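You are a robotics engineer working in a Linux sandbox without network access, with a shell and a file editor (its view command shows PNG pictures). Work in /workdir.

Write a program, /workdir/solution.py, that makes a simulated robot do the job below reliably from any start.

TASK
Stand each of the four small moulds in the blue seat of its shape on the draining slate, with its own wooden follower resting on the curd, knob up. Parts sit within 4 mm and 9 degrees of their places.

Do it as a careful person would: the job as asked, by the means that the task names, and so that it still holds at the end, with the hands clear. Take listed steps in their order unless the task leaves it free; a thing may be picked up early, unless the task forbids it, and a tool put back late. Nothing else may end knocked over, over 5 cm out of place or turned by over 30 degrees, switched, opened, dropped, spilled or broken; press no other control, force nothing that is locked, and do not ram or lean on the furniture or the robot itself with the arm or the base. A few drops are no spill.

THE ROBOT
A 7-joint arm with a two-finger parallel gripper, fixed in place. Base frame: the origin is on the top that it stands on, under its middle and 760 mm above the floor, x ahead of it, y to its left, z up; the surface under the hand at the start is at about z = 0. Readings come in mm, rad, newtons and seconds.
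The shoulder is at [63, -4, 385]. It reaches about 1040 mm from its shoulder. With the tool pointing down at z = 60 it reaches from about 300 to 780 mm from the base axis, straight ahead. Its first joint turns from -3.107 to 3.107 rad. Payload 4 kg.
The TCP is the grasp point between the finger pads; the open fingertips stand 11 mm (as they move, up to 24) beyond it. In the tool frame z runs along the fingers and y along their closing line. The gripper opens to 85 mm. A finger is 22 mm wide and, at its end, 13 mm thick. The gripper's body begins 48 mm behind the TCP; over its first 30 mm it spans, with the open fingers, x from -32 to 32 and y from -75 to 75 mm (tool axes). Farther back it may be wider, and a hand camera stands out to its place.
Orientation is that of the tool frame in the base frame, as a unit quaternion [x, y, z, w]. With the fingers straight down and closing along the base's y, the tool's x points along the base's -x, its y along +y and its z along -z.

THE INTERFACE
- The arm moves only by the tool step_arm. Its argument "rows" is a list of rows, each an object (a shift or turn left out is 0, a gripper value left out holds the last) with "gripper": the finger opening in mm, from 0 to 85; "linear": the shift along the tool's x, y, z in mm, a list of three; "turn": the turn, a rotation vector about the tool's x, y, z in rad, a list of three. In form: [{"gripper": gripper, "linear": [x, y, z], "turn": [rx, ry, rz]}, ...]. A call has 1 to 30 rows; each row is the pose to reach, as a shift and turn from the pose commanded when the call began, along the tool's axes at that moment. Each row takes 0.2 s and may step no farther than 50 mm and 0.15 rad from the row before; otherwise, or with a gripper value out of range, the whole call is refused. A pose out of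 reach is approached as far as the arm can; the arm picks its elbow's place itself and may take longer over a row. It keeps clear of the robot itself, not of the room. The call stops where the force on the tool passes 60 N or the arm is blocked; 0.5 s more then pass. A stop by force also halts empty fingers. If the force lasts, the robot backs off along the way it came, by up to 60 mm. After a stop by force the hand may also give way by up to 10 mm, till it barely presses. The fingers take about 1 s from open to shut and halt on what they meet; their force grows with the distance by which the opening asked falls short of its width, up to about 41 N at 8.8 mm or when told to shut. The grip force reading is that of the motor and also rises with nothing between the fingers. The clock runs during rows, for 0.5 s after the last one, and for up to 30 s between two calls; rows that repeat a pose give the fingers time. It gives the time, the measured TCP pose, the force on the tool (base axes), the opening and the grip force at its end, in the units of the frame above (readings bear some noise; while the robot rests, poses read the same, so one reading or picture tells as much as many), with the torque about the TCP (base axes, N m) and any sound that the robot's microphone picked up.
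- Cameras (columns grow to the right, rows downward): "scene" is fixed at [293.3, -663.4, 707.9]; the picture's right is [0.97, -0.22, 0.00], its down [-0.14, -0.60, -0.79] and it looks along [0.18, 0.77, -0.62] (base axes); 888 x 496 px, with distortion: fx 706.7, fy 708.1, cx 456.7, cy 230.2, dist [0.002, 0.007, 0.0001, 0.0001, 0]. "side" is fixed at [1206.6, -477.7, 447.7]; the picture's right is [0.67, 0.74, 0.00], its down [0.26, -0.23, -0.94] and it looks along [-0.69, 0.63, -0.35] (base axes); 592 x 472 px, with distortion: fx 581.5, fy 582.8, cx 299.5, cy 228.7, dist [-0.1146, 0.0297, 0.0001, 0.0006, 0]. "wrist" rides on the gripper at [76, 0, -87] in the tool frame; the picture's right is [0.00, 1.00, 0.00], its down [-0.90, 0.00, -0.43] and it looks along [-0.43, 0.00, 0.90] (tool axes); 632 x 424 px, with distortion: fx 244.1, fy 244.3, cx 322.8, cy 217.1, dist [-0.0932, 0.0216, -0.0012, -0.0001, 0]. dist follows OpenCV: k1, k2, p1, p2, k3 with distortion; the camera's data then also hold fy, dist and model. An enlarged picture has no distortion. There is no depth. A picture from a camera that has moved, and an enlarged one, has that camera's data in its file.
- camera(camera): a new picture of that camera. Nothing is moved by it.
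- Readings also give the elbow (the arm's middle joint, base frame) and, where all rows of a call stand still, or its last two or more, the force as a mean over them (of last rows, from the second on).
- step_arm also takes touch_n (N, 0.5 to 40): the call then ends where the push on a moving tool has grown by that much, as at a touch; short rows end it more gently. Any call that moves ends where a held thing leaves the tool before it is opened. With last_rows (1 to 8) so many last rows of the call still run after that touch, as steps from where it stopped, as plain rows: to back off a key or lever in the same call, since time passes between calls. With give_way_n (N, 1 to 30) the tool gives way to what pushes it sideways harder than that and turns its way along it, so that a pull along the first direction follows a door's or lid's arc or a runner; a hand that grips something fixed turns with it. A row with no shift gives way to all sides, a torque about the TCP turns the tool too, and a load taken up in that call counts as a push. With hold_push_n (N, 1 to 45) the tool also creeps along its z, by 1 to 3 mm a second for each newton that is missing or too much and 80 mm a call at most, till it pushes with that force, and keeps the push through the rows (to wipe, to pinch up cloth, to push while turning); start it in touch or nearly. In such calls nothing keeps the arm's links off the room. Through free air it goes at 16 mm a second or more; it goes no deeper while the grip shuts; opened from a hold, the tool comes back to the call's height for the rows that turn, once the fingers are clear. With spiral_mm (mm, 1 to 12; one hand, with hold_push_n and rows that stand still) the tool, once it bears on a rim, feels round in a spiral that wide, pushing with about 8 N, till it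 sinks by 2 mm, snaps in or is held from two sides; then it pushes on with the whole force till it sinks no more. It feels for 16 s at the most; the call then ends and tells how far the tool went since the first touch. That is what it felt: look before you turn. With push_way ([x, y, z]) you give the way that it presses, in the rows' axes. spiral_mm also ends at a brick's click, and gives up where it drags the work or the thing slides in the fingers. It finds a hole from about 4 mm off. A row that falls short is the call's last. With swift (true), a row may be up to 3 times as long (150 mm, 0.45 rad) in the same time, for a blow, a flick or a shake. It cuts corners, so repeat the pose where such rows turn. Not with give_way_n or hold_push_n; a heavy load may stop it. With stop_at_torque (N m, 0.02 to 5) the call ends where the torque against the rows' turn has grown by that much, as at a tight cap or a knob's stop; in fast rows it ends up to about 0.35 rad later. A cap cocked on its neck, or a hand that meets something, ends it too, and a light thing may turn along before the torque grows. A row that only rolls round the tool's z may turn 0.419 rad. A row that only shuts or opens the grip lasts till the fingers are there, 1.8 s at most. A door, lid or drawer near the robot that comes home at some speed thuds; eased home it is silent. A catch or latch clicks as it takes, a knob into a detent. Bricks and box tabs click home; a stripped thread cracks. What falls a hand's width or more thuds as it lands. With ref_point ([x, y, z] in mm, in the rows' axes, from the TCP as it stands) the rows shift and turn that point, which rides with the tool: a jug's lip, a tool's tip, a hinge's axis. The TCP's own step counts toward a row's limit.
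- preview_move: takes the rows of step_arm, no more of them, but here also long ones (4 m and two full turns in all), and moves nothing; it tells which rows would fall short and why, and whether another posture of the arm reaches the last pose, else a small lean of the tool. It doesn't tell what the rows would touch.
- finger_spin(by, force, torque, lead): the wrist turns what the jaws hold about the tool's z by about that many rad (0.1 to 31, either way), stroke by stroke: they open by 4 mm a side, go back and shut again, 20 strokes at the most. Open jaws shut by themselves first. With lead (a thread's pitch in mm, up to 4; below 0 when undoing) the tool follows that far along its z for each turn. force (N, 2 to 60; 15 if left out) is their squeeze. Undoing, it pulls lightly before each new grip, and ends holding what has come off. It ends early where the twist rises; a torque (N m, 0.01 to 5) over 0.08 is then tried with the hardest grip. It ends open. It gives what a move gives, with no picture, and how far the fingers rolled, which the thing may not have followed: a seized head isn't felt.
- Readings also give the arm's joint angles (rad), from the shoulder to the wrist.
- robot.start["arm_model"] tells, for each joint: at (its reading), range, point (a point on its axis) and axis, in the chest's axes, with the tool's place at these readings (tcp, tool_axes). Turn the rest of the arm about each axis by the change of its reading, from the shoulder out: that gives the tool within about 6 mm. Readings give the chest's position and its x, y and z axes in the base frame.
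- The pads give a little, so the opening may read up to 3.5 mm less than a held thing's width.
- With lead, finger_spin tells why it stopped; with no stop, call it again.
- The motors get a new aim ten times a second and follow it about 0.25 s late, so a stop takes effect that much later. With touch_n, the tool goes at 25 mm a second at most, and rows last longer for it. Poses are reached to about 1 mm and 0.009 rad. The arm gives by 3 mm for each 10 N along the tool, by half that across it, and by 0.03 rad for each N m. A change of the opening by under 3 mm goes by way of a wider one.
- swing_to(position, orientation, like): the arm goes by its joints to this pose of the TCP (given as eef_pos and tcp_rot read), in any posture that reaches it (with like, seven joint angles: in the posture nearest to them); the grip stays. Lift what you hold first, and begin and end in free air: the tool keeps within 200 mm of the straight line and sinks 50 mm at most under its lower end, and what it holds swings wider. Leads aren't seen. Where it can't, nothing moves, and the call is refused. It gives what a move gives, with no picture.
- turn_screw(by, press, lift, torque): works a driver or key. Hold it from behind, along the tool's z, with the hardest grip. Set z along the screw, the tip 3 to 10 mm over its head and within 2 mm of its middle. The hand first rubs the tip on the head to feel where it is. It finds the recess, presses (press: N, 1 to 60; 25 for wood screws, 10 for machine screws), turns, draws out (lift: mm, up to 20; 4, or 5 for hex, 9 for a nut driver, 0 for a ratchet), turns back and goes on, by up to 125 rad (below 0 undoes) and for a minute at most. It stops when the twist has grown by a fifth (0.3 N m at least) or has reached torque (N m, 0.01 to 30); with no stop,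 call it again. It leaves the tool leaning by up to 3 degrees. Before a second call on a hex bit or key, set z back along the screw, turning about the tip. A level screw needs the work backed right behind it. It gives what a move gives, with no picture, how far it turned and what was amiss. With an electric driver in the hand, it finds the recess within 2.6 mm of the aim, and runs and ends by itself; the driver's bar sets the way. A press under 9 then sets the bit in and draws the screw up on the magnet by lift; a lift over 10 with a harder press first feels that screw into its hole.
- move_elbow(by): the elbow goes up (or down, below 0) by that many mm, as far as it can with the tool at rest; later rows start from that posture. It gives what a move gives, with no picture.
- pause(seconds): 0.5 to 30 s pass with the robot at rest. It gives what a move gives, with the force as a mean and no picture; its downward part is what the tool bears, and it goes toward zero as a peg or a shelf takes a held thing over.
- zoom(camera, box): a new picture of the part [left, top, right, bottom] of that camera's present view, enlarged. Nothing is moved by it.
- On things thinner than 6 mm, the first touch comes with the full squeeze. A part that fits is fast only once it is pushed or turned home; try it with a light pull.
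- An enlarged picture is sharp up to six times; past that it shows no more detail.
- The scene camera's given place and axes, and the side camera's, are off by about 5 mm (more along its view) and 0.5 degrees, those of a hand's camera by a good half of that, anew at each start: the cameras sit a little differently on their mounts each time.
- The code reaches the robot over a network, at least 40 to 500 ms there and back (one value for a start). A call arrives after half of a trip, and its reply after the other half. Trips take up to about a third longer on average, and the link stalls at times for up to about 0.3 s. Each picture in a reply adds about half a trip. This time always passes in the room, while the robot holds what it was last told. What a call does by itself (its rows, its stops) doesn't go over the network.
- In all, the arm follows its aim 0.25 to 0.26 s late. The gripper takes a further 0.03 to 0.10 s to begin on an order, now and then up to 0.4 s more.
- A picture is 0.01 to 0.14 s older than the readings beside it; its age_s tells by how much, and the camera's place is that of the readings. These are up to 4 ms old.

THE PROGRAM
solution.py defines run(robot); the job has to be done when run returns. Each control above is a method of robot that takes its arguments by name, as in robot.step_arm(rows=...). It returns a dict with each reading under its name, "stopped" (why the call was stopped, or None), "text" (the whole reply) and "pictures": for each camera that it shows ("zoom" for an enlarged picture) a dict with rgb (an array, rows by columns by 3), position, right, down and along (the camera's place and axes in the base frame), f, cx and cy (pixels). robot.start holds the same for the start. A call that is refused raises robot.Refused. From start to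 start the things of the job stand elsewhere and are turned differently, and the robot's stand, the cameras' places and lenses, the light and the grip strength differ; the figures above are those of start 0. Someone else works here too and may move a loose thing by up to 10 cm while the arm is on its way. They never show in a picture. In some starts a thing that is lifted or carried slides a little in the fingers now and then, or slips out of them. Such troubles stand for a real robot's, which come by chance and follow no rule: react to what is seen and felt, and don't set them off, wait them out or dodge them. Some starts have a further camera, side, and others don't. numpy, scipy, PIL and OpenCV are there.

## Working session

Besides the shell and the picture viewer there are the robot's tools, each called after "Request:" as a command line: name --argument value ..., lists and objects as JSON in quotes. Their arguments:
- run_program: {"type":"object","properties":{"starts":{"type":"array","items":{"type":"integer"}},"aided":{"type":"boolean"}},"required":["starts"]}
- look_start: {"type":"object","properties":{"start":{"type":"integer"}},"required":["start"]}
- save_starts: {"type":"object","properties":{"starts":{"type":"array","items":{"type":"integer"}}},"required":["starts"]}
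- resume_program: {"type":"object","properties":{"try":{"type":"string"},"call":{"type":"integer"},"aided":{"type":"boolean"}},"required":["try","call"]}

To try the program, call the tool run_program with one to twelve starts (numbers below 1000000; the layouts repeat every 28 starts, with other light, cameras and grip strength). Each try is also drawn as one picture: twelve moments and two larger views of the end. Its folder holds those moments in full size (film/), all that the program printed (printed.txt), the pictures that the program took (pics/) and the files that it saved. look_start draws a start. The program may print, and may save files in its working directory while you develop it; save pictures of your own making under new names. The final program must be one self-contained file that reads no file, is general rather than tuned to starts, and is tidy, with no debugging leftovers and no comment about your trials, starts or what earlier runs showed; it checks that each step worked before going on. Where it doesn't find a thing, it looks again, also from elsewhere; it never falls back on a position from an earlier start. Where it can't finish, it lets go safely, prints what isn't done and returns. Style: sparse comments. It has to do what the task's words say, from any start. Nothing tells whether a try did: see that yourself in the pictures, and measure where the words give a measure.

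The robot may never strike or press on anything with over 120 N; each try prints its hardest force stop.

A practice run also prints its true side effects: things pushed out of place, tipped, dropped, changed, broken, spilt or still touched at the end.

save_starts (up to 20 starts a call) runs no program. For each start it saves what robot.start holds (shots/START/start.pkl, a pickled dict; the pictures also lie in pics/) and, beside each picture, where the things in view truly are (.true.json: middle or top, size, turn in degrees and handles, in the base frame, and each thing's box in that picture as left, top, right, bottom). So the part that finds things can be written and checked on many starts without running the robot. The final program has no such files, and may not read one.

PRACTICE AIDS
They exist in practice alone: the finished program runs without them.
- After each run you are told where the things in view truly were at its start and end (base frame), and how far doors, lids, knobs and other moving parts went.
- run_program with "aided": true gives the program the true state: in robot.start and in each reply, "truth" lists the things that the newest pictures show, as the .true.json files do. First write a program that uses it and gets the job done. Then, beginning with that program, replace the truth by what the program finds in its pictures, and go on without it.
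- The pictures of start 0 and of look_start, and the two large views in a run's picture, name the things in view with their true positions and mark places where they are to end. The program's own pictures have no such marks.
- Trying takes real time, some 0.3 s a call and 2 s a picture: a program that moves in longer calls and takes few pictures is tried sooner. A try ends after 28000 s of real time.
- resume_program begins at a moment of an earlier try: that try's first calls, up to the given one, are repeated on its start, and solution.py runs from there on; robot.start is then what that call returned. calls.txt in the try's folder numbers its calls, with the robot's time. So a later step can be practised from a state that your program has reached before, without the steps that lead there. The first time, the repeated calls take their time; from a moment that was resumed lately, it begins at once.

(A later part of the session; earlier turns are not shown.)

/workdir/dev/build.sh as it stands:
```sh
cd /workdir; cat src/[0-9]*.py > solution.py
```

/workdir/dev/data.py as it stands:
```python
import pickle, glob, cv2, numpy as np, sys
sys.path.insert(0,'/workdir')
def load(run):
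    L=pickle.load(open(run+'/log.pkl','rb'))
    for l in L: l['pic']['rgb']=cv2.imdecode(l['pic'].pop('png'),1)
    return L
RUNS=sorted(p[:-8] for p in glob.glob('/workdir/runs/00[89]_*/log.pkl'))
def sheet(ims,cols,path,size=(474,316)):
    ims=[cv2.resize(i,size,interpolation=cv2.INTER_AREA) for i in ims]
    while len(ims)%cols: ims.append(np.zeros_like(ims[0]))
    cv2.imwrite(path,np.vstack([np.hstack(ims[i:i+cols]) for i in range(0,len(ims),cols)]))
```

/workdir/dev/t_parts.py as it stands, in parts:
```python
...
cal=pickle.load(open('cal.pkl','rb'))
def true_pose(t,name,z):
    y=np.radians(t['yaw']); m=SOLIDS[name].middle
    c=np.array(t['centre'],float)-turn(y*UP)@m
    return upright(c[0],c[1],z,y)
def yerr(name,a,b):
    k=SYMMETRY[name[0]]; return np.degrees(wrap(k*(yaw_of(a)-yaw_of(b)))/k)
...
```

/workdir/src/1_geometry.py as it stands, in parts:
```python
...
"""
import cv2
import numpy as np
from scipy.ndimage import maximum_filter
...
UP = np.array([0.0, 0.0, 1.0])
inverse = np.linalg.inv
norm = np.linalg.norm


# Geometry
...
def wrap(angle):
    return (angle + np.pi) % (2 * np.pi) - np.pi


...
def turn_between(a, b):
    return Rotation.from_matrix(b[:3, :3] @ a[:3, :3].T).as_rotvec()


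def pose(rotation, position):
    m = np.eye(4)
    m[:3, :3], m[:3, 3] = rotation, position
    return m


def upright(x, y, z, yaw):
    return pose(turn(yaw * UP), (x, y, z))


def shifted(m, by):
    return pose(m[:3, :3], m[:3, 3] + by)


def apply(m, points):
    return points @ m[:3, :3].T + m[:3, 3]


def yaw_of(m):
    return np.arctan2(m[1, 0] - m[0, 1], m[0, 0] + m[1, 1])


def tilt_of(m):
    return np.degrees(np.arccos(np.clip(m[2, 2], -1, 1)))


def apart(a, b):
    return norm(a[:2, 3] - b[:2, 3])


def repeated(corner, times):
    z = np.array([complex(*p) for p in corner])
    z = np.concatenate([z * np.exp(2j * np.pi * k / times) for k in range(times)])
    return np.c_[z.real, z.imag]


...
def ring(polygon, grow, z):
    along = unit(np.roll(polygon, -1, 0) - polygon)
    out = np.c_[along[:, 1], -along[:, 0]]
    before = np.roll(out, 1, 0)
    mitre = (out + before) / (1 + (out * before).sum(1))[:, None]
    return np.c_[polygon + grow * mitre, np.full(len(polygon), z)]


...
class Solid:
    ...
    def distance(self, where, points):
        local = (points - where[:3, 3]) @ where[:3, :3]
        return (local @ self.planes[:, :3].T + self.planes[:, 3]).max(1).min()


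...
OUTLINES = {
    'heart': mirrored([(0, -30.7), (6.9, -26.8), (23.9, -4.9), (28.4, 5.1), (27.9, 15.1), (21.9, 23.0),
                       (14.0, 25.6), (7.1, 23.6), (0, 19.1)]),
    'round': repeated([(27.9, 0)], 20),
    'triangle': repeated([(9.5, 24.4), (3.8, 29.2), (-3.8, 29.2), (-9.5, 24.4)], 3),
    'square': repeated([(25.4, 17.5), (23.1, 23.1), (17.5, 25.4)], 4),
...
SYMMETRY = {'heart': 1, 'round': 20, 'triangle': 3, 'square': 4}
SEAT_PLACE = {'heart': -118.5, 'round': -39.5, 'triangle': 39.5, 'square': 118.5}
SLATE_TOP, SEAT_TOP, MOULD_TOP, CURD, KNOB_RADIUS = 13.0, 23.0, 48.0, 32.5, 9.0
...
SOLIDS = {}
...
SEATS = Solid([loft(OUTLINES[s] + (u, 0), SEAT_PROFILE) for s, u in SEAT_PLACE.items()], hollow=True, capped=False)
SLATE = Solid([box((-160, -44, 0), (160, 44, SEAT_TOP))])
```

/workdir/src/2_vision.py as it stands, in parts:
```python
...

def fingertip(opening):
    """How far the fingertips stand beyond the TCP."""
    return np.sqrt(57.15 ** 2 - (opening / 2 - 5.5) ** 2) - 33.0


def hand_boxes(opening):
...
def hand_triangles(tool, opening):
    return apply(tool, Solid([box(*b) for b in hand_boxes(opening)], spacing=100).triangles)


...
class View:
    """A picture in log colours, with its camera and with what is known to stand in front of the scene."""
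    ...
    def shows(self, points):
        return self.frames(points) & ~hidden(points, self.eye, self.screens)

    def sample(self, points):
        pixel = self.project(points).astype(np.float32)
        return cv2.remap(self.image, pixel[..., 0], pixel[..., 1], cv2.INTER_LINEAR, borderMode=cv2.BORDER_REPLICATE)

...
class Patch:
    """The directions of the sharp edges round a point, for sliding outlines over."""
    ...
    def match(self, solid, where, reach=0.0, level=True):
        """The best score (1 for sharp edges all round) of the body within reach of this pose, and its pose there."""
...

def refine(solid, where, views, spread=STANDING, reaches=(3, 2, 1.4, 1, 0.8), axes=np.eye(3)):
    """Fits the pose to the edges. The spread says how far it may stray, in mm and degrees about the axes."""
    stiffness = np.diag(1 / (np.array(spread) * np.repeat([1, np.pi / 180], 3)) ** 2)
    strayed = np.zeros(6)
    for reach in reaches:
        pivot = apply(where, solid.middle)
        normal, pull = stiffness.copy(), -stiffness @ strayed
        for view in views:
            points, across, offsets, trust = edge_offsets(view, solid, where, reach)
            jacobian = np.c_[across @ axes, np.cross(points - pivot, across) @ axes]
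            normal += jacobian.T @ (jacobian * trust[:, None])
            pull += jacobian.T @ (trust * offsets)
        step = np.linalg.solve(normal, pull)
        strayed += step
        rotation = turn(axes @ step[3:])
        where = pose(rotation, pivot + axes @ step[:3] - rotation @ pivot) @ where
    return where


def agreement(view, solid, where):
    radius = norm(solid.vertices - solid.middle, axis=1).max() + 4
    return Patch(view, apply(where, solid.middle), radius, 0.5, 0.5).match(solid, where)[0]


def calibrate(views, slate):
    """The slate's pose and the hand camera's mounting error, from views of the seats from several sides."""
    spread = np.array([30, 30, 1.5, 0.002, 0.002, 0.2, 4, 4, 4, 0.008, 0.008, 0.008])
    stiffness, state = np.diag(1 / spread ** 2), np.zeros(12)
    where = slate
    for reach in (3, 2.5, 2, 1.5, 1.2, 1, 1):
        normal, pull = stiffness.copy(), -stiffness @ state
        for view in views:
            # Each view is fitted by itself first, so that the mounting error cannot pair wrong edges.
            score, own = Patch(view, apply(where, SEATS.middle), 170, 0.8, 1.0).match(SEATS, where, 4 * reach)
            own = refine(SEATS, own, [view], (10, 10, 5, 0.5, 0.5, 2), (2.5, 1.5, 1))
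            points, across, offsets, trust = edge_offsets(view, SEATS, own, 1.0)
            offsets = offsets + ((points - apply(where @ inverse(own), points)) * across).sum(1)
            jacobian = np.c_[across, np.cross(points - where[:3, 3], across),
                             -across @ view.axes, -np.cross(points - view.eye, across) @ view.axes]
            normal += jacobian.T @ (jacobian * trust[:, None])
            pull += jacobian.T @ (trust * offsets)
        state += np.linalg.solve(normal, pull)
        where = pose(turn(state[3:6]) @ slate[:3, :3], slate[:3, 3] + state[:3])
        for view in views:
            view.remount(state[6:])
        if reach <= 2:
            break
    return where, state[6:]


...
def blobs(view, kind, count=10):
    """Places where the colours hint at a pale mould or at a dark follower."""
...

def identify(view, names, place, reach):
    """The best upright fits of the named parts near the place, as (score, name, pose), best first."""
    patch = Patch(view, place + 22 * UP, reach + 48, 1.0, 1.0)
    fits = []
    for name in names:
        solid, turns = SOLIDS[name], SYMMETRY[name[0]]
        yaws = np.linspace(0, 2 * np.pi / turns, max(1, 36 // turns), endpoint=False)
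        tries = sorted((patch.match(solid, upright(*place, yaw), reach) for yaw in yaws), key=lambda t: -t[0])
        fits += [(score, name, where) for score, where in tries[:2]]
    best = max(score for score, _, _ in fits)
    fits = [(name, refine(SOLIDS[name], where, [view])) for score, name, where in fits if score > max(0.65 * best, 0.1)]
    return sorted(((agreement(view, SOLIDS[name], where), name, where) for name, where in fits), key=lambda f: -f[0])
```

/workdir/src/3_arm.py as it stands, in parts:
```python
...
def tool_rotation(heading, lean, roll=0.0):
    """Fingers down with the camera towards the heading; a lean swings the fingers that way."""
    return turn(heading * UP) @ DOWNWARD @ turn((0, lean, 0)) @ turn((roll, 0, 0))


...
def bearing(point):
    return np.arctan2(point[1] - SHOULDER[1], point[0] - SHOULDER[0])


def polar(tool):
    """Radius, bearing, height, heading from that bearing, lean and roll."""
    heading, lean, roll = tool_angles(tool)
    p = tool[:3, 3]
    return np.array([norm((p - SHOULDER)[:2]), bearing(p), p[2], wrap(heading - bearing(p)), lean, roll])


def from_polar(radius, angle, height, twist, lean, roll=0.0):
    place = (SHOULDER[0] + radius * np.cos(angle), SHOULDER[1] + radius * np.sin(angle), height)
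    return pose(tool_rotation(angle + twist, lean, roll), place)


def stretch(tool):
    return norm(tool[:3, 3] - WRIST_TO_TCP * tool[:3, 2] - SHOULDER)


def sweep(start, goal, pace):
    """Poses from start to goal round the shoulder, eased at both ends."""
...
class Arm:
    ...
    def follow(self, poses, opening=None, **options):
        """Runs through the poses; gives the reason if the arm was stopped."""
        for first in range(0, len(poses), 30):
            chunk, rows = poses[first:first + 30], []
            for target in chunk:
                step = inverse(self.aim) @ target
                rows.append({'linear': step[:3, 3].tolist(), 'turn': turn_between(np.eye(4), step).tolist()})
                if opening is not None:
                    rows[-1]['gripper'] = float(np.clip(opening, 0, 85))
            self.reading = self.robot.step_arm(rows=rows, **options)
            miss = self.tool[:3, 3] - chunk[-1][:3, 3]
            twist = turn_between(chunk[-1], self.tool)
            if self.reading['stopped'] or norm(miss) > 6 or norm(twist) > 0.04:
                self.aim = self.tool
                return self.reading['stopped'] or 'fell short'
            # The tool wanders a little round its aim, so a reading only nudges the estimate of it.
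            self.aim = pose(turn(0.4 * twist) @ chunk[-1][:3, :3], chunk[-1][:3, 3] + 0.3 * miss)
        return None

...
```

View /workdir/dev/a.jpg

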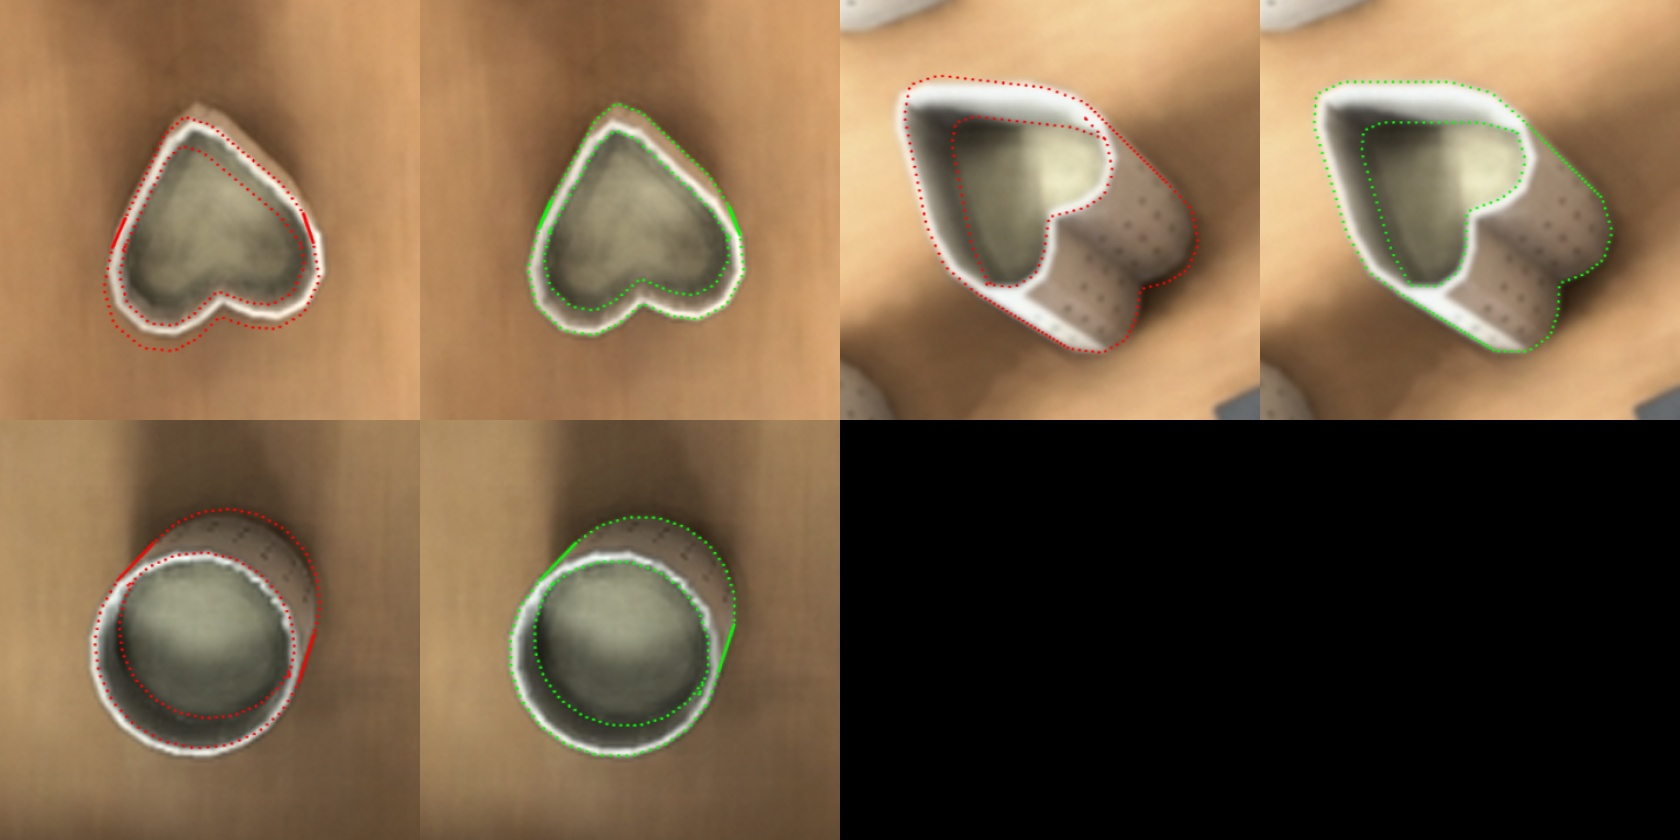

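```bash
cd /workdir && python3 - <<'EOF'
import re
s=open('src/2_vision.py').read()
i=s.index('def identify(')
s=s[:i]+'''def coloured_like(view, name, where):
    """Whether the mould's rim is whiter, or the follower's plate browner and darker, than the ground round it."""
    shape, kind = name
    own = ring(OUTLINES[shape], -1.2, MOULD_TOP) if kind == 'mould' else ring(0.6 * OUTLINES[shape], 0, 8.7)
    own, ground = (np.median(view.sample(apply(where, p)[None])[0], 0) for p in (own, ring(OUTLINES['round'], 17, 0)))
    paleness, lighter = own[2] - own[0], (own - ground).mean()
    return paleness < 0.12 and lighter > 0.1 if kind == 'mould' else paleness < -0.2 and lighter < -0.2


def identify(view, kind, place, reach):
    """The best upright fit of a part of this kind near the place: its score, name and pose."""
    patch = Patch(view, place + 22 * UP, reach + 48, 1.0, 1.0)
    tries = []
    for shape, turns in SYMMETRY.items():
        yaws = np.linspace(0, 2 * np.pi / turns, max(1, 36 // turns), endpoint=False)
        matches = [(*patch.match(SOLIDS[shape, kind], upright(*place, yaw), reach), (shape, kind)) for yaw in yaws]
        tries += sorted(matches, key=first, reverse=True)[:2]
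    fits = [(0.0, None, None)]
    for score, where, name in tries:
        if score > max(0.7 * max(map(first, tries)), 0.2):
            turned = (where @ upright(0, 0, 0, yaw) for yaw in np.radians([-6, -3, 0, 3, 6]))
            _, where = max((patch.match(SOLIDS[name], w, 8) for w in turned), key=first)
            where = refine(SOLIDS[name], where, [view])
            fits.append((agreement(view, SOLIDS[name], where), name, where))
    return max(fits, key=first)


def spot(view, kind, table):
    """The parts of this kind that stand on the table in the picture."""
    found = []
    for point in blobs(view, kind):
        if all(norm(point[:2] - where[:2, 3]) > 35 for _, _, where in found):
            score, name, where = identify(view, kind, np.r_[point[:2], table], 26)
            if score > SIGHTED[kind] and coloured_like(view, name, where):
                found.append((score, name, where))
    return found
'''
s=s.replace("reaches=(3, 2, 1.4, 1, 0.8)","reaches=(1.8, 1.4, 1, 0.8)")
s=s.replace("def fingertip(opening):","SIGHTED = {'mould': 0.6, 'follower': 0.5}\n\n\ndef fingertip(opening):")
s=s.replace("    for reach in (3, 2.5, 2, 1.5, 1.2, 1, 1):","    for reach in (12, 10, 8):").replace("match(SEATS, where, 4 * reach)","match(SEATS, where, reach)").replace("        if reach <= 2:\n            break\n","")
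s=s.replace("score, own = Patch","_, own = Patch")
open('src/2_vision.py','w').write(s)
g=open('src/1_geometry.py').read()
g=g.replace('import cv2\n','from collections import namedtuple\nfrom functools import lru_cache\nfrom operator import itemgetter\n\nimport cv2\n').replace("norm = np.linalg.norm\n","norm = np.linalg.norm\nfirst = itemgetter(0)\n")
open('src/1_geometry.py','w').write(g)
a=open('src/3_arm.py').read()
a=a.replace("for first in range(0, len(poses), 30):\n            chunk, rows = poses[first:first + 30], []","for k in range(0, len(poses), 30):\n            chunk, rows = poses[k:k + 30], []")
open('src/3_arm.py','w').write(a)
EOF
sh dev/build.sh; cd dev; cat > t_spot.py <<'EOF'
from t_parts import *
for r in RUNS[int(sys.argv[1])::2]:
    L=load(r); slate,m=cal[r]; z=slate[2,3]; t0=time.time(); out=[]; best={}; k=0
    for j,l in enumerate(L):
        if l['tag']!='survey': continue
        k+=1
        v=View(l['pic'],m,hand_triangles(l['tool'],l['w']))
        T={n:true_pose(l['T'][' '.join(n)],n,z) for n in SOLIDS if ' '.join(n) in l['T']}
        vis={n for n,w in T.items() if v.shows(apply(w,SOLIDS[n].vertices)).mean()>0.85}
        for s,n,w in spot(v,'mould',z)+spot(v,'follower',z):
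            vis.discard(n); best[n]=max(best.get(n,0),round(s,2))
            if apart(w,T[n])>3.2 or (n[0]!='round' and abs(yerr(n,w,T[n]))>4): out.append('%d %s %.2f %.1f %.0f'%(j,n,s,apart(w,T[n]),yerr(n,w,T[n])))
        if vis: out.append('%d miss %s'%(j,vis))
    print(r[-7:],out,len(best),min(best.values()),'%.1fs/pic'%((time.time()-t0)/k),flush=True)
EOF
(OMP_NUM_THREADS=1 python3 t_spot.py 0 > /tmp/a0 2>&1 & OMP_NUM_THREADS=1 python3 t_spot.py 1 > /tmp/a1 2>&1; wait); cat /tmp/a0 /tmp/a1
```

```text
start21 ["8 miss {('triangle', 'follower')}"] 7 0.69 9.9s/pic
start28 [] 8 0.64 8.0s/pic
start33 [] 8 0.6 7.8s/pic
start37 [] 8 0.71 7.9s/pic
start40 [] 8 0.64 6.3s/pic
start45 [] 8 0.58 6.8s/pic
_start3 [] 8 0.67 9.2s/pic
start29 ["8 ('triangle', 'follower') 0.51 231.2 1"] 8 0.62 8.2s/pic
start35 [] 8 0.65 7.8s/pic
start38 [] 8 0.68 6.9s/pic
start41 [] 8 0.56 7.0s/pic
start50 [] 8 0.62 6.3s/pic
```

```bash
cd /workdir && ls runs/006_start0 runs/006_start0/film && cat runs/006_start0/printed.txt | head -60 && head -20 runs/006_start0/calls.txt
```

```text
runs/006_start0:
calls.txt
film
film.png
log.pkl
pics
printed.txt
solution.py

runs/006_start0/film:
00_0s.png
01_8s.png
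02_21s.png
03_27s.png
04_38s.png
05_44s.png
06_55s.png
07_60s.png
08_71s.png
09_76s.png
10_89s.png
11_89s.png
swing t: 8.3
eef_pos: [549.5, -0.1, 200.2]
tcp_rot: [1.0, -0.001, 0.0, 0.002]
force: [0.8, -0.6, 0.1]
torque: [0.0, -0.01, -0.01]
grip_width: 85.2
finger_force: 0.1
joint angles: [0.164, 0.658, 0.26, 1.656, -0.206, 0.853, 0.178]
elbow: [314.8, 38.5, 717.4]
chest position: [-0.1, -0.2, 384.6]
chest axes: [[1.0, 0.0, 0.0], [0.0, 1.0, 0.0], [0.0, 0.0, 1.0]]
--- round mould
move [478.  12. 132.] err [-0.3  0.   1.2] None [-0.4, -0.9, 0.9] 75.2 0.1 9.5
move [478.  12.  92.] err [ 1.1  0.3 -0.7] None [0.5, 1.3, -0.3] 75.2 0.0 10.4
move [478.  12.  42.] err [-0.6  0.8 -0.8] None [0.8, 0.4, -0.3] 75.2 0.0 13.1
t: 14.6
eef_pos: [477.4, 12.5, 41.1]
tcp_rot: [1.0, 0.001, -0.001, 0.001]
force: [-0.2, -0.2, -0.4]
mean force: [-0.24, 0.04, 0.28]
torque: [-0.01, 0.04, -0.02]
grip_width: 55.8
finger_force: 39.5
joint angles: [0.11, 0.887, 0.117, 1.962, -0.295, 0.311, 0.248]
elbow: [382.6, 30.3, 651.6]
joints allow a turn about the tool's z of: [4.189, -4.189]
chest position: [-0.1, -0.2, 384.6]
chest axes: [[1.0, 0.0, 0.0], [0.0, 1.0, 0.0], [0.0, 0.0, 1.0]]
move [478.  12.  82.] err [-0.1 -0.1  0.2] None [-0.2, -1.2, -0.4] 55.8 39.3 15.6
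move [478.  12.  32.] err [1.4 0.1 8.9] stopped in row 2: the force on the tool changed by as much as was asked; the commanded pose now lies on the row's line, as far along as the tool got [-0.3, 0.3, 1.0] 55.8 40.1 18.4
t: 18.4
eef_pos: [479.4, 12.1, 40.9]
tcp_rot: [1.0, 0.0, 0.0, -0.003]
force: [-0.3, 0.3, 1.0]
torque: [-0.05, 0.0, -0.01]
grip_width: 55.8
finger_force: 40.1
joint angles: [0.096, 0.887, 0.106, 1.957, -0.29, 0.312, 0.25]
elbow: [385.2, 26.0, 650.2]
joints allow a turn about the tool's z of: [4.189, -4.189]
chest position: [-0.1, -0.2, 384.6]
chest axes: [[1.0, 0.0, 0.0], [0.0, 1.0, 0.0], [0.0, 0.0, 1.0]]
stopped in row 2: the force on the tool changed by as much as was asked; the commanded pose now lies on the row's line, as far along as the tool got
move [478.  12. 132.] err [ 1.3 -0.5  1.3] None [-0.2, -0.1, 0.2] 74.8 0.0 20.9
--- square mould
move [769.  28. 130.] err [-1.6  1.1  1.7] None [-0.4, 0.7, 0.4] 71.7 0.0 23.3
move [769.  28.  90.] err [-0.6 -1.  -1.4] None [-0.6, 0.0, 0.0] 71.7 0.2 24.3
move [769.  28.  40.] err [ 0.7 -1.7 -1.2] None [0.3, 0.4, -0.2] 71.7 0.0 26.9
(50.7, 39.7, [-0.4, 0.6, 0.9], 28.4)
move [769.  28.  80.] err [ 0.7 -0.9  0. ] None [-0.1, 0.0, -0.2] 50.7 39.4 29.4
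move [769.  28.  30.] err [0.7 1.4 9.6] stopped in row 2: the force on the tool changed by as much as was asked; the commanded pose now lies on the row's line, as far along as the tool got [-0.4, 0.5, 1.0] 50.7 39.8 32.4
move [769.  28. 130.] err [0.3 1.3 1.1] None [0.4, -0.5, -0.4] 72.2 0.1 34.7
--- heart mould
move [373. -14. 132.] err [-2.1  0.1  0.7] None [0.0, 0.1, -0.3] 80.2 0.1 37.4
move [373. -14.  92.] err [ 0.9  1.1 -1.9] None [0.4, -0.2, 0.2] 80.2 0.0 38.3
move [373. -14.  42.] err [ 0.2  0.4 -0.3] None [-0.7, 0.7, 0.0] 80.2 0.1 41.0
(57.0, 40.2, [1.5, -0.3, 0.2], 43.0)
move [373. -14.  82.] err [ 0.9  0.4 -0.1] None [0.4, -1.0, -0.3] 57.0 40.1 43.7
move [373. -14.  32.] err [ 0.7 -0.5 10.3] stopped in row 2: the force on the tool changed by as much as was asked; the commanded pose now lies on the row's line, as far along as the tool got [-0.8, 0.2, 0.5] 57.0 40.6 46.6
move [373. -14. 132.] err [-0.3  0.6  0.4] None [-0.2, -0.3, 0.0] 80.1 0.0 49.0
1 8.3 s swing_to
2 9.5 s step_arm
3 10.4 s step_arm
4 10.5 s camera
5 10.6 s zoom
6 13.1 s step_arm
7 13.2 s zoom
8 14.6 s step_arm
9 15.6 s step_arm
10 15.6 s camera
11 15.7 s zoom
12 15.8 s zoom
13 18.4 s step_arm
14 19.6 s step_arm
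15 20.9 s step_arm
16 23.3 s step_arm
17 24.3 s step_arm
18 24.3 s camera
19 24.4 s zoom
20 26.9 s step_arm
```

```bash
cd /workdir/dev && cat > t_prof.py <<'EOF'
from t_parts import *
import cProfile,pstats
r=RUNS[2]; L=load(r); slate,m=cal[r]; z=slate[2,3]
l=[l for l in L if l['tag']=='survey'][0]
v=View(l['pic'],m,hand_triangles(l['tool'],l['w']))
cProfile.run("spot(v,'mould',z)+spot(v,'follower',z)",'/tmp/p')
pstats.Stats('/tmp/p').sort_stats('cumtime').print_stats(14)
EOF
OMP_NUM_THREADS=1 python3 t_prof.py | tail -22 | cut -c1-140
```

```text
         1734767 function calls (1734322 primitive calls) in 8.391 seconds

   Ordered by: cumulative time
   List reduced from 219 to 14 due to restriction <14>

   ncalls  tottime  percall  cumtime  percall filename:lineno(function)
        1    0.000    0.000    8.391    8.391 {built-in method builtins.exec}
        1    0.000    0.000    8.391    8.391 <string>:1(<module>)
        2    0.001    0.000    8.391    4.196 /workdir/solution.py:442(spot)
       20    0.035    0.002    8.257    0.413 /workdir/solution.py:424(identify)
     1694    1.039    0.001    5.739    0.003 /workdir/solution.py:278(match)
     2050    0.321    0.000    2.169    0.001 /workdir/solution.py:127(contour)
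     3746    0.568    0.000    2.092    0.001 /workdir/solution.py:147(hidden)
       89    0.037    0.000    1.701    0.019 /workdir/solution.py:329(refine)
      356    0.129    0.000    1.553    0.004 /workdir/solution.py:300(edge_offsets)
     1696    0.016    0.000    1.211    0.001 /workdir/solution.py:237(shows)
3206/2761    0.005    0.000    1.084    0.000 {built-in method builtins.max}
      534    0.006    0.000    1.079    0.002 /workdir/solution.py:436(<genexpr>)
```

```bash
cd /workdir && sed -i 's/max(0.7 \* max(map(first, tries)), 0.2)/max(0.7 * max(map(first, tries)), 0.35)/' src/2_vision.py && cat > src/4_plan.py <<'EOF'
# Planning

JAW_LINES = {'heart': (0, 37.7, 90, -37.7), 'round': range(0, 180, 18), 'triangle': (90, 210, 330), 'square': (0, 90)}
LEANS = np.radians([0, 12, 23, 34, -12, -22])
GRIP_HEIGHTS = {'mould': (32.0, 18.0), 'follower': (30.0, 19.5)}
GAPE = 14.0
CAMERA_BOX = ((32, -60, -135), (105, 60, -75))
WRIST_BOX = ((-48, -48, -200), (48, 48, -80))

Grasp = namedtuple('Grasp', 'tool width lean')
Plan = namedtuple('Plan', 'cost grasp target')
NO_PLAN = Plan(np.inf, None, None)


@lru_cache(None)
def grasps(name):
    """Ways to hold the upright part: the tool's pose in the part's frame, and the width between the pads."""
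    shape, kind = name
    outline = OUTLINES[shape] if kind == 'mould' else repeated([(KNOB_RADIUS, 0)], 24)
    pads, lowest = GRIP_HEIGHTS[kind]
    found = []
    for line in np.radians(JAW_LINES[shape] if kind == 'mould' else range(0, 180, 15)):
        extent = outline @ (np.cos(line), np.sin(line))
        centre = np.mean([outline[np.abs(extent - end) < 0.6].mean(0) for end in (extent.min(), extent.max())], 0)
        for heading in (line - np.pi / 2, line + np.pi / 2):
            for lean in LEANS:
                rotation = tool_rotation(heading, lean)
                depth = (pads - lowest - 11 * abs(np.sin(lean))) / np.cos(lean)
                place = np.r_[centre, pads] + rotation[:, 2] * (depth - fingertip(np.ptp(extent)))
                found.append(Grasp(pose(rotation, place), np.ptp(extent), lean))
    return found


@lru_cache(None)
def hand_points(opening):
    """Points on the surface of the hand, in the tool's frame."""
    clouds = []
    for a, b in hand_boxes(opening) + [CAMERA_BOX, WRIST_BOX]:
        counts = np.ceil(np.abs(np.subtract(a, b)) / 12).astype(int)
        grid = np.stack(np.meshgrid(*(np.linspace(0, 1, n + 1) for n in counts)), -1).reshape(-1, 3)
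        clouds.append(a + grid[((grid == 0) | (grid == 1)).any(1)] * np.subtract(b, a))
    return np.concatenate(clouds)


def backed(tool, distance):
    return shifted(tool, -distance * tool[:3, 2])


def strain(tool):
    """How awkward the pose is for the arm; infinite where it is out of reach."""
    reach, twist = stretch(tool), abs(wrap(np.arctan2(-tool[0, 1], tool[1, 1]) + np.pi - bearing(tool[:3, 3])))
    if not 265 < reach < 712 or twist > 2.65:
        return np.inf
    return (twist / 1.7) ** 2 + max(reach - 660, 0) / 20 + max(340 - reach, 0) / 50


class Bench:
    """Where the slate and the parts were last seen, and what follows from that for the hand."""

    def __init__(self):
        self.slate = None
        self.places = {}
        self.footprints = []
        self.open_side = 0

    @property
    def table(self):
        return self.slate[2, 3]

    def home(self, name):
        """Where the part belongs; a follower goes by its mould once that is seated."""
        shape, kind = name
        seat = self.slate @ upright(SEAT_PLACE[shape], 0, SLATE_TOP, 0)
        if kind == 'mould':
            return seat
        return (self.places[shape, 'mould'] if self.done((shape, 'mould')) else seat) @ upright(0, 0, CURD, 0)

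    def homes(self, name):
        turns = SYMMETRY[name[0]]
        return [self.home(name) @ upright(0, 0, 0, 2 * np.pi * k / turns) for k in range(turns)]

    def done(self, name):
        if name not in self.places or name[1] == 'follower' and not self.done((name[0], 'mould')):
            return False
        miss, turns = inverse(self.home(name)) @ self.places[name], SYMMETRY[name[0]]
        twist = np.degrees(wrap(turns * yaw_of(miss)) / turns) if name[0] != 'round' else 0
        return norm(miss[:2, 3]) < 3 and abs(miss[2, 3]) < 3.5 and abs(twist) < 7 and tilt_of(miss) < 5

    def note(self, name, where):
        self.places[name] = where
        if abs(where[2, 3] - self.table) < 3:
            self.footprints.append(where[:2, 3])

    def move_slate(self, slate):
        for name in [name for name in self.places if self.done(name)]:
            self.places[name] = slate @ inverse(self.slate) @ self.places[name]
        self.slate = slate

    def screens(self, but=None):
        return [apply(where, SOLIDS[name].triangles) for name, where in self.places.items() if name != but]

    def clearance(self, points, but):
        """The least distance from the points to the table, the slate and the other parts."""
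        points = points[points[:, 2] < max(self.table + 110, points[:, 2].min() + 1)]
        gaps = [points[:, 2].min() - self.table, SLATE.distance(self.slate, points)]
        for name, where in self.places.items():
            near = points[norm(points[:, :2] - where[:2, 3], axis=1) < 65]
            if name != but and len(near):
                gaps.append(SOLIDS[name].distance(where, near))
        return min(gaps)

    def trespass(self, points):
        """How far the points reach into the unsurveyed space behind the slate, or round the robot's foot."""
        _, across, height = apply(inverse(self.slate), points).T
        behind = -self.open_side * across
        return max(np.minimum(behind - 95, 170 - height).max(), np.minimum(behind - 15, 28 - height).max(),
                   np.minimum(175 - norm(points[:, :2], axis=1), 120 - height).max(), 0)

    def crowding(self, name, grasp, where):
        points = apply(where @ grasp.tool, hand_points(round(grasp.width + GAPE)))
        gap = self.clearance(points, name)
        return np.inf if gap < 1.5 else max(8 - gap, 0) / 2.5 + self.trespass(points) / 6

    def plan(self, name, source, targets, shunned=()):
        """The easiest grasp for taking the part from the source to one of the targets."""
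        options = []
        for k, grasp in enumerate(grasps(name)):
            cost = (grasp.lean / 0.45) ** 2 + 0.5 * (grasp.lean < 0) + strain(source @ grasp.tool)
            cost += 4 * sum(norm(turn_between(source @ grasp.tool, tool)) < 0.5 and apart(source, tool) < 40
                            for tool in shunned)
            if cost < np.inf:
                options += [(cost + strain(target @ grasp.tool), k, target) for target in targets]
        at_source = lru_cache(None)(lambda k: self.crowding(name, grasps(name)[k], source))
        best = NO_PLAN
        for cost, k, target in sorted(options, key=first):
            if cost >= best.cost:
                break
            if cost + at_source(k) < best.cost:
                cost += at_source(k) + self.crowding(name, grasps(name)[k], target)
                best = min(best, Plan(cost, grasps(name)[k], target), key=first)
        return best

    def free_spots(self, name, count=3):
        """Roomy places in easy reach, between places where things have been seen to stand on the table."""
        corners = apply(self.slate, SLATE.vertices[:4])[:, :2]
        planes = ConvexHull(np.concatenate([corners, self.footprints])).equations
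        span = np.arange(-900, 900, 15.0)
        grid = np.stack(np.meshgrid(span, span), -1).reshape(-1, 2)
        grid = grid[(grid @ planes[:, :2].T + planes[:, 2]).max(1) < -5]
        others = np.array([where[:2, 3] for other, where in self.places.items() if other != name])
        room = norm(grid[:, None] - others, axis=2).min(1)
        aside = self.open_side * (grid - self.slate[:2, 3]) @ self.slate[:2, 1]
        cost = np.abs(norm(grid, axis=1) - 560) / 100 + np.maximum(105 - room, 0) / 12
        cost += norm(grid - self.places[name][:2, 3], axis=1) / 400
        spots = []
        for k in np.argsort(cost):
            if room[k] > 68 and aside[k] > 90 and all(norm(grid[k] - s) > 60 for s in spots):
                spots.append(grid[k])
        return spots[:count]

    def next_move(self, name, shunned=()):
        """Straight home if one grasp suits both ends; else to a free spot, turned so that another grasp does."""
        source, homes = self.places[name], self.homes(name)
        best = self.plan(name, source, homes, shunned)
        if best.cost > 7:
            for spot in self.free_spots(name):
                for yaw in np.arange(0, 2 * np.pi / SYMMETRY[name[0]], np.pi / 6):
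                    stop = upright(*spot, self.table, yaw)
                    leg = self.plan(name, source, [stop], shunned)
                    if leg.cost + 3 < best.cost:
                        onward = self.plan(name, stop, homes).cost
                        best = min(best, leg._replace(cost=leg.cost + onward + 3), key=first)
        return best

    def passing_height(self, start, end, points, but):
        """The lowest height of the tool at which the points that ride with it clear everything on the way."""
        for height in np.arange(min(start[2], end[2]), 300, 8):
            a, b = start.copy(), end.copy()
            a[2], b[2] = max(a[2], height), max(b[2], height)
            clouds = [apply(tool, points) for tool in sweep(a, b, 25)]
            if all(self.clearance(cloud, but) > 9 and self.trespass(cloud) == 0 for cloud in clouds):
                return height
        return 300
EOF
sh dev/build.sh; cd dev; cat > t_plan.py <<'EOF'
from t_parts import *
import json,glob
def layout(n):
    T={}
    for f in glob.glob(f'/workdir/shots/{n}/pics/*.true.json'):
        for t in json.load(open(f))['things']: T[t['name']]=t
    b=Bench()
    t=T.get('draining slate',dict(centre=[532,186],yaw=135))
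    b.slate=upright(*t['centre'][:2],0,np.radians(t['yaw'])); b.open_side=-1
    for k in SOLIDS:
        if ' '.join(k) in T: b.note(k,true_pose(T[' '.join(k)],k,0))
    return b
if __name__=='__main__':
  for n in range(int(sys.argv[1]),28,2):
    b=layout(n); out=[]; t0=time.time()
    for _ in range(14):
        todo=[k for k in b.places if not b.done(k) and (k[1]=='mould' or b.done((k[0],'mould')))]
        if not todo: break
        todo=[k for k in todo if k[1]=='mould'] or todo
        p,k=min(((b.next_move(k),k) for k in todo),key=lambda x:x[0].cost)
        if p.grasp is None: out.append('STUCK %s'%todo); break
        a,c=b.places[k]@p.grasp.tool,p.target@p.grasp.tool
        b.places[k]=p.target
        out.append('%s%s%s %.1f L%d t%d>%d s%d>%d'%(k[0][0],k[1][0],'' if b.done(k) else '*',p.cost,round(np.degrees(p.grasp.lean)),np.degrees(polar(a)[3]),np.degrees(polar(c)[3]),stretch(a),stretch(c)))
    print(n,len(b.places),'|'.join(o for o in out if 'STUCK' in o or float(o.split()[1])>3.5 or ' L0' not in o),'%.0fs'%(time.time()-t0),flush=True)
EOF
(OMP_NUM_THREADS=1 python3 t_plan.py 0 > /tmp/a0 2>&1 & OMP_NUM_THREADS=1 python3 t_plan.py 1 > /tmp/a1 2>&1; wait); sort -n /tmp/a0 /tmp/a1; python3 -c "
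from t_parts import *
for h in (0,1,2.5): t=from_polar(500,0.3,50,h,0.3); print(h,strain(t),stretch(t),t[:3,:3].round(2).tolist())"
```

```text
0 8 sm 0.4 L12 t-36>9 s658>509|rm 0.5 L12 t-1>7 s355>665|hm 2.5 L34 t-82>6 s348>635|rf 3.2 L34 t2>7 s659>550|hf 4.5 L34 t109>-23 s412>645 1s
1 8 tm 0.3 L12 t25>-11 s611>430|sm 1.3 L12 t24>-80 s667>466|hf 1.5 L12 t-7>4 s624>497 1s
2 8 tf 1.5 L12 t3>4 s649>425|rf 1.5 L12 t4>-5 s624>457|hf 3.3 L12 t-69>109 s658>591 1s
3 8 hm 2.0 L23 t-106>14 s454>625|rf 1.5 L12 t3>0 s545>600|sf 1.5 L12 t-14>5 s646>450|tf 2.2 L23 t-11>3 s628>465|hf 2.7 L23 t69>0 s351>616 1s
4 8 rf 1.5 L12 t1>0 s635>456|tf 1.7 L12 t-20>34 s614>438|hf 2.3 L12 t-57>64 s633>539 1s
5 8 sm 0.9 L12 t-8>-80 s626>466|sf 1.5 L12 t0>10 s610>406 1s
6 8 rm 1.5 L23 t-79>-6 s344>616|hm 1.8 L34 t-19>9 s496>644|tm 2.5 L34 t-49>12 s669>494|rf 2.1 L12 t12>5 s416>671|hf 3.4 L34 t47>10 s348>637 1s
7 8 sm 2.3 L-12 t42>10 s571>538|hm 16.8 L-22 t69>-55 s464>643|rm 24.3 L-12 t31>-26 s342>584|STUCK [('triangle', 'mould')] 1s
8 8 tm 0.8 L12 t-11>-70 s612>471|rf 2.3 L23 t-1>30 s616>419 1s
9 8 tm 0.4 L12 t-38>12 s632>598|rm 1.8 L23 t-99>-6 s354>616|hm* 5.9 L0 t-52>62 s458>495|hm 2.2 L34 t-65>9 s463>644|rf 2.1 L12 t-2>-6 s628>671|tf 3.5 L34 t6>27 s664>506|hf 5.3 L23 t109>-20 s513>697 1s
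10 8 sm 0.2 L12 t-5>10 s632>408|tm 0.8 L12 t-29>-70 s645>471|tf 1.7 L12 t31>-25 s632>433 2s
11 8 rm 2.4 L-12 t8>66 s314>669|hm 2.6 L12 t-150>11 s415>653|hf 4.1 L23 t-111>-48 s318>640 1s
12 8 rm 0.2 L12 t2>7 s577>616|hm 1.3 L23 t-70>6 s412>637|tm 2.9 L34 t4>9 s682>433|rf 1.5 L12 t-1>-7 s651>613|sf 2.6 L-22 t-3>9 s367>645|hf 4.2 L23 t126>-38 s415>663 1s
13 8 hm 3.8 L12 t-102>63 s402>696|hf 3.4 L12 t-132>26 s453>657 2s
14 8 tm 0.5 L12 t-19>49 s653>457|sm 3.9 L-12 t105>-79 s583>489|hm 7.0 L-22 t27>-55 s606>643|rm 24.4 L-12 t18>63 s342>557|sf 9.0 L12 t26>25 s424>412|hf 16.8 L12 t-132>-25 s456>505|rf 22.7 L0 t49>6 s439>524 3s
15 8 tm 1.3 L12 t46>-70 s632>471|hf 1.6 L12 t22>-25 s610>505 2s
16 8 tm 0.3 L12 t-25>8 s621>588|rm 0.6 L12 t29>7 s340>665|sm 0.7 L-12 t-3>9 s354>639|hm 2.5 L34 t-82>6 s434>635|rf 2.2 L23 t3>1 s652>602|tf 3.3 L34 t-4>-37 s642>518|hf 3.4 L34 t45>-23 s476>645 1s
17 8 tf 1.5 L12 t9>4 s638>425|sf 1.5 L12 t13>-4 s624>405 1s
18 8 rf 2.2 L23 t-10>24 s628>411 1s
19 8 sm 0.2 L12 t9>10 s603>408|tm 1.0 L12 t31>-70 s662>471|rf 2.1 L12 t2>-8 s670>457|hf 2.3 L12 t-54>64 s637>539 1s
20 8 tm 0.6 L12 t12>49 s662>457|sm 5.8 L-12 t20>-79 s671>489|hm 18.1 L-22 t67>-55 s492>643|rm 25.1 L0 t-5>-26 s327>524|sf 5.7 L-22 t40>39 s550>571|tf 10.7 L-22 t50>19 s619>609|rf 12.5 L23 t59>30 s503>419|hf 25.0 L0 t-128>64 s457>565 3s
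21 8 hm 23.6 L12 t-16>124 s328>607|rm 24.8 L0 t0>-26 s371>524|STUCK [('square', 'mould')] 1s
22 8 rm 1.2 L12 t-98>-6 s342>624|tm 1.4 L23 t51>13 s665>495|hm 3.0 L23 t-145>10 s411>646|rf 1.5 L12 t3>-6 s607>622|hf 3.8 L23 t106>-34 s460>665 1s
23 8 sm 1.2 L-22 t0>11 s368>594|hm 2.1 L12 t-63>7 s267>644|sf 1.5 L12 t-1>11 s600>409|hf 2.8 L12 t103>-37 s553>657 1s
24 8 sm 0.3 L12 t22>10 s651>408|hm 1.9 L12 t-10>124 s655>607|tf 1.5 L12 t-6>4 s618>425|hf 3.3 L12 t-68>109 s650>591 1s
25 8 tf 1.6 L12 t15>-25 s652>433|rf 2.1 L12 t-2>6 s671>457 1s
26 8 tm 9.9 L23 t-115>-70 s570>464|rm 25.0 L-22 t21>-26 s371>634|hm 25.3 L12 t-100>-2 s432>501|sf 3.5 L-12 t34>-19 s524>536|rf 5.3 L-12 t34>0 s676>591|hf 20.5 L-12 t29>94 s387>563|tf 27.0 L-12 t9>4 s365>560 2s
27 8 hm 0.3 L12 t23>-2 s619>501|tf 1.6 L12 t-27>19 s617>429 2s
0 0.0 410.61775752878964 [[0.91, 0.3, 0.28], [0.28, -0.96, 0.09], [0.3, 0.0, -0.96]]
1 0.34602076124567477 458.8949549598391 [[0.26, 0.96, 0.08], [0.92, -0.27, 0.28], [0.3, 0.0, -0.96]]
2.5 2.1626297577854676 577.1305847443585 [[-0.9, 0.33, -0.28], [0.32, 0.94, 0.1], [0.3, 0.0, -0.96]]
```

```bash
cd /workdir && sed -i "s/t=T.get('draining slate',dict(centre=\[532,186\],yaw=135))/t=T.get('draining slate',dict(centre=[356,-556] if n in (7,14,20,21,26) else [532,186],yaw=135))/" dev/t_plan.py && cd dev && (OMP_NUM_THREADS=1 python3 t_plan.py 0 > /tmp/a0 2>&1 & OMP_NUM_THREADS=1 python3 t_plan.py 1 > /tmp/a1 2>&1; wait); sort -n /tmp/a0 /tmp/a1 | egrep '^(7|14|20|21|26) '; grep -A10 -E '^== (7|20) ' tab.txt
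```

```text
7 8 hm 1.3 L23 t70>14 s387>625|tf 1.6 L12 t13>-11 s645>526|hf 2.3 L23 t-21>29 s341>635|rf 3.3 L-12 t-7>99 s327>659 2s
14 8 tm 0.3 L12 t-19>18 s653>532|hm 0.9 L23 t27>14 s394>625|rf 1.5 L12 t4>4 s373>600|hf 4.5 L23 t138>-46 s512>661 2s
20 8 tm 0.4 L12 t12>18 s662>532|hm 1.3 L23 t68>14 s406>625|rf 1.5 L12 t-1>-5 s489>600|hf 2.7 L23 t66>-30 s424>637 2s
21 8 hm 4.7 L23 t111>-37 s457>647|rf 1.5 L12 t-5>7 s470>600|tf 3.3 L-12 t7>3 s276>659|hf 4.3 L23 t132>-46 s386>661 2s
26 8 rm 2.4 L23 t-123>-2 s342>545|hm 5.5 L-12 t-25>142 s484>689|rf 1.5 L12 t4>-5 s552>600|tf 2.2 L-12 t39>3 s353>659|hf 3.4 L23 t-105>29 s383>635 2s
== 7 [410.5, -356.0, 301.2] [0.0, 1.0, 0.0, 0.0] ['scene', 'wrist', 'side'] [-0.745, 0.538, 0.079, 1.48, -0.045, 1.126, -2.307] [-0.0, 0.0, 384.9]
   heart follower     [494.0, 134.0, 20.0] [49.0, 48.0, 39.0] 161.0 0 r=511
   heart mould        [463.0, 54.0, 24.0] [57.0, 56.0, 48.0] -102.0 0 r=466
   round follower     [318.0, -16.0, 20.0] [48.0, 48.0, 39.0] 139.0 0 r=318
   round mould        [332.0, 74.0, 24.0] [56.0, 56.0, 48.0] 29.0 0 r=340
   square follower    [712.0, 16.0, 20.0] [43.0, 43.0, 39.0] -23.0 0 r=712
   square mould       [578.0, 35.0, 24.0] [51.0, 51.0, 48.0] 136.0 0 r=579
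   triangle follower  [755.0, 123.0, 20.0] [46.0, 42.0, 39.0] 114.0 0 r=764
   triangle mould     [598.0, 135.0, 24.0] [55.0, 50.0, 48.0] 104.0 0 r=613
   others ['wooden board', 'dough scraper', 'kitchen scale tare button', 'kitchen scale', 'paper cup of salt', 'teaspoon', 'dial thermometer']
== 8 [429.9, 332.1, 304.0] [0.0, 1.0, 0.0, 0.0] ['scene', 'wrist', 'side'] [0.618, 0.541, -0.178, 1.477, 0.101, 1.133, 2.328] [0.0, 0.1, 384.8]
--
== 20 [475.8, 96.5, 349.1] [0.001, 1.0, 0.0, 0.0] ['scene', 'wrist', 'side'] [-0.463, 0.553, -1.082, 1.618, 0.506, 1.279, 2.433] [-0.2, -0.0, 384.8]
   heart follower     [506.0, -88.0, 20.0] [49.0, 48.0, 39.0] -80.0 0 r=513
   heart mould        [492.0, 0.0, 24.0] [57.0, 56.0, 48.0] -112.0 0 r=492
   round follower     [613.0, 53.0, 20.0] [48.0, 48.0, 39.0] 169.0 0 r=615
   round mould        [384.0, -28.0, 24.0] [56.0, 56.0, 48.0] 98.0 0 r=385
   square follower    [502.0, 81.0, 20.0] [43.0, 43.0, 39.0] 21.0 0 r=508
   square mould       [667.0, -41.0, 24.0] [51.0, 51.0, 48.0] -163.0 0 r=668
   triangle follower  [589.0, -50.0, 20.0] [46.0, 42.0, 39.0] 15.0 0 r=591
   triangle mould     [788.0, -22.0, 24.0] [55.0, 50.0, 48.0] -50.0 0 r=788
   others []
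== 21 [485.0, 228.6, 285.3] [0.001, 1.0, 0.0, 0.0] ['scene', 'wrist', 'side'] [0.175, 0.578, -0.504, 1.553, 0.304, 1.087, 2.389] [-0.1, -0.1, 384.8]
```

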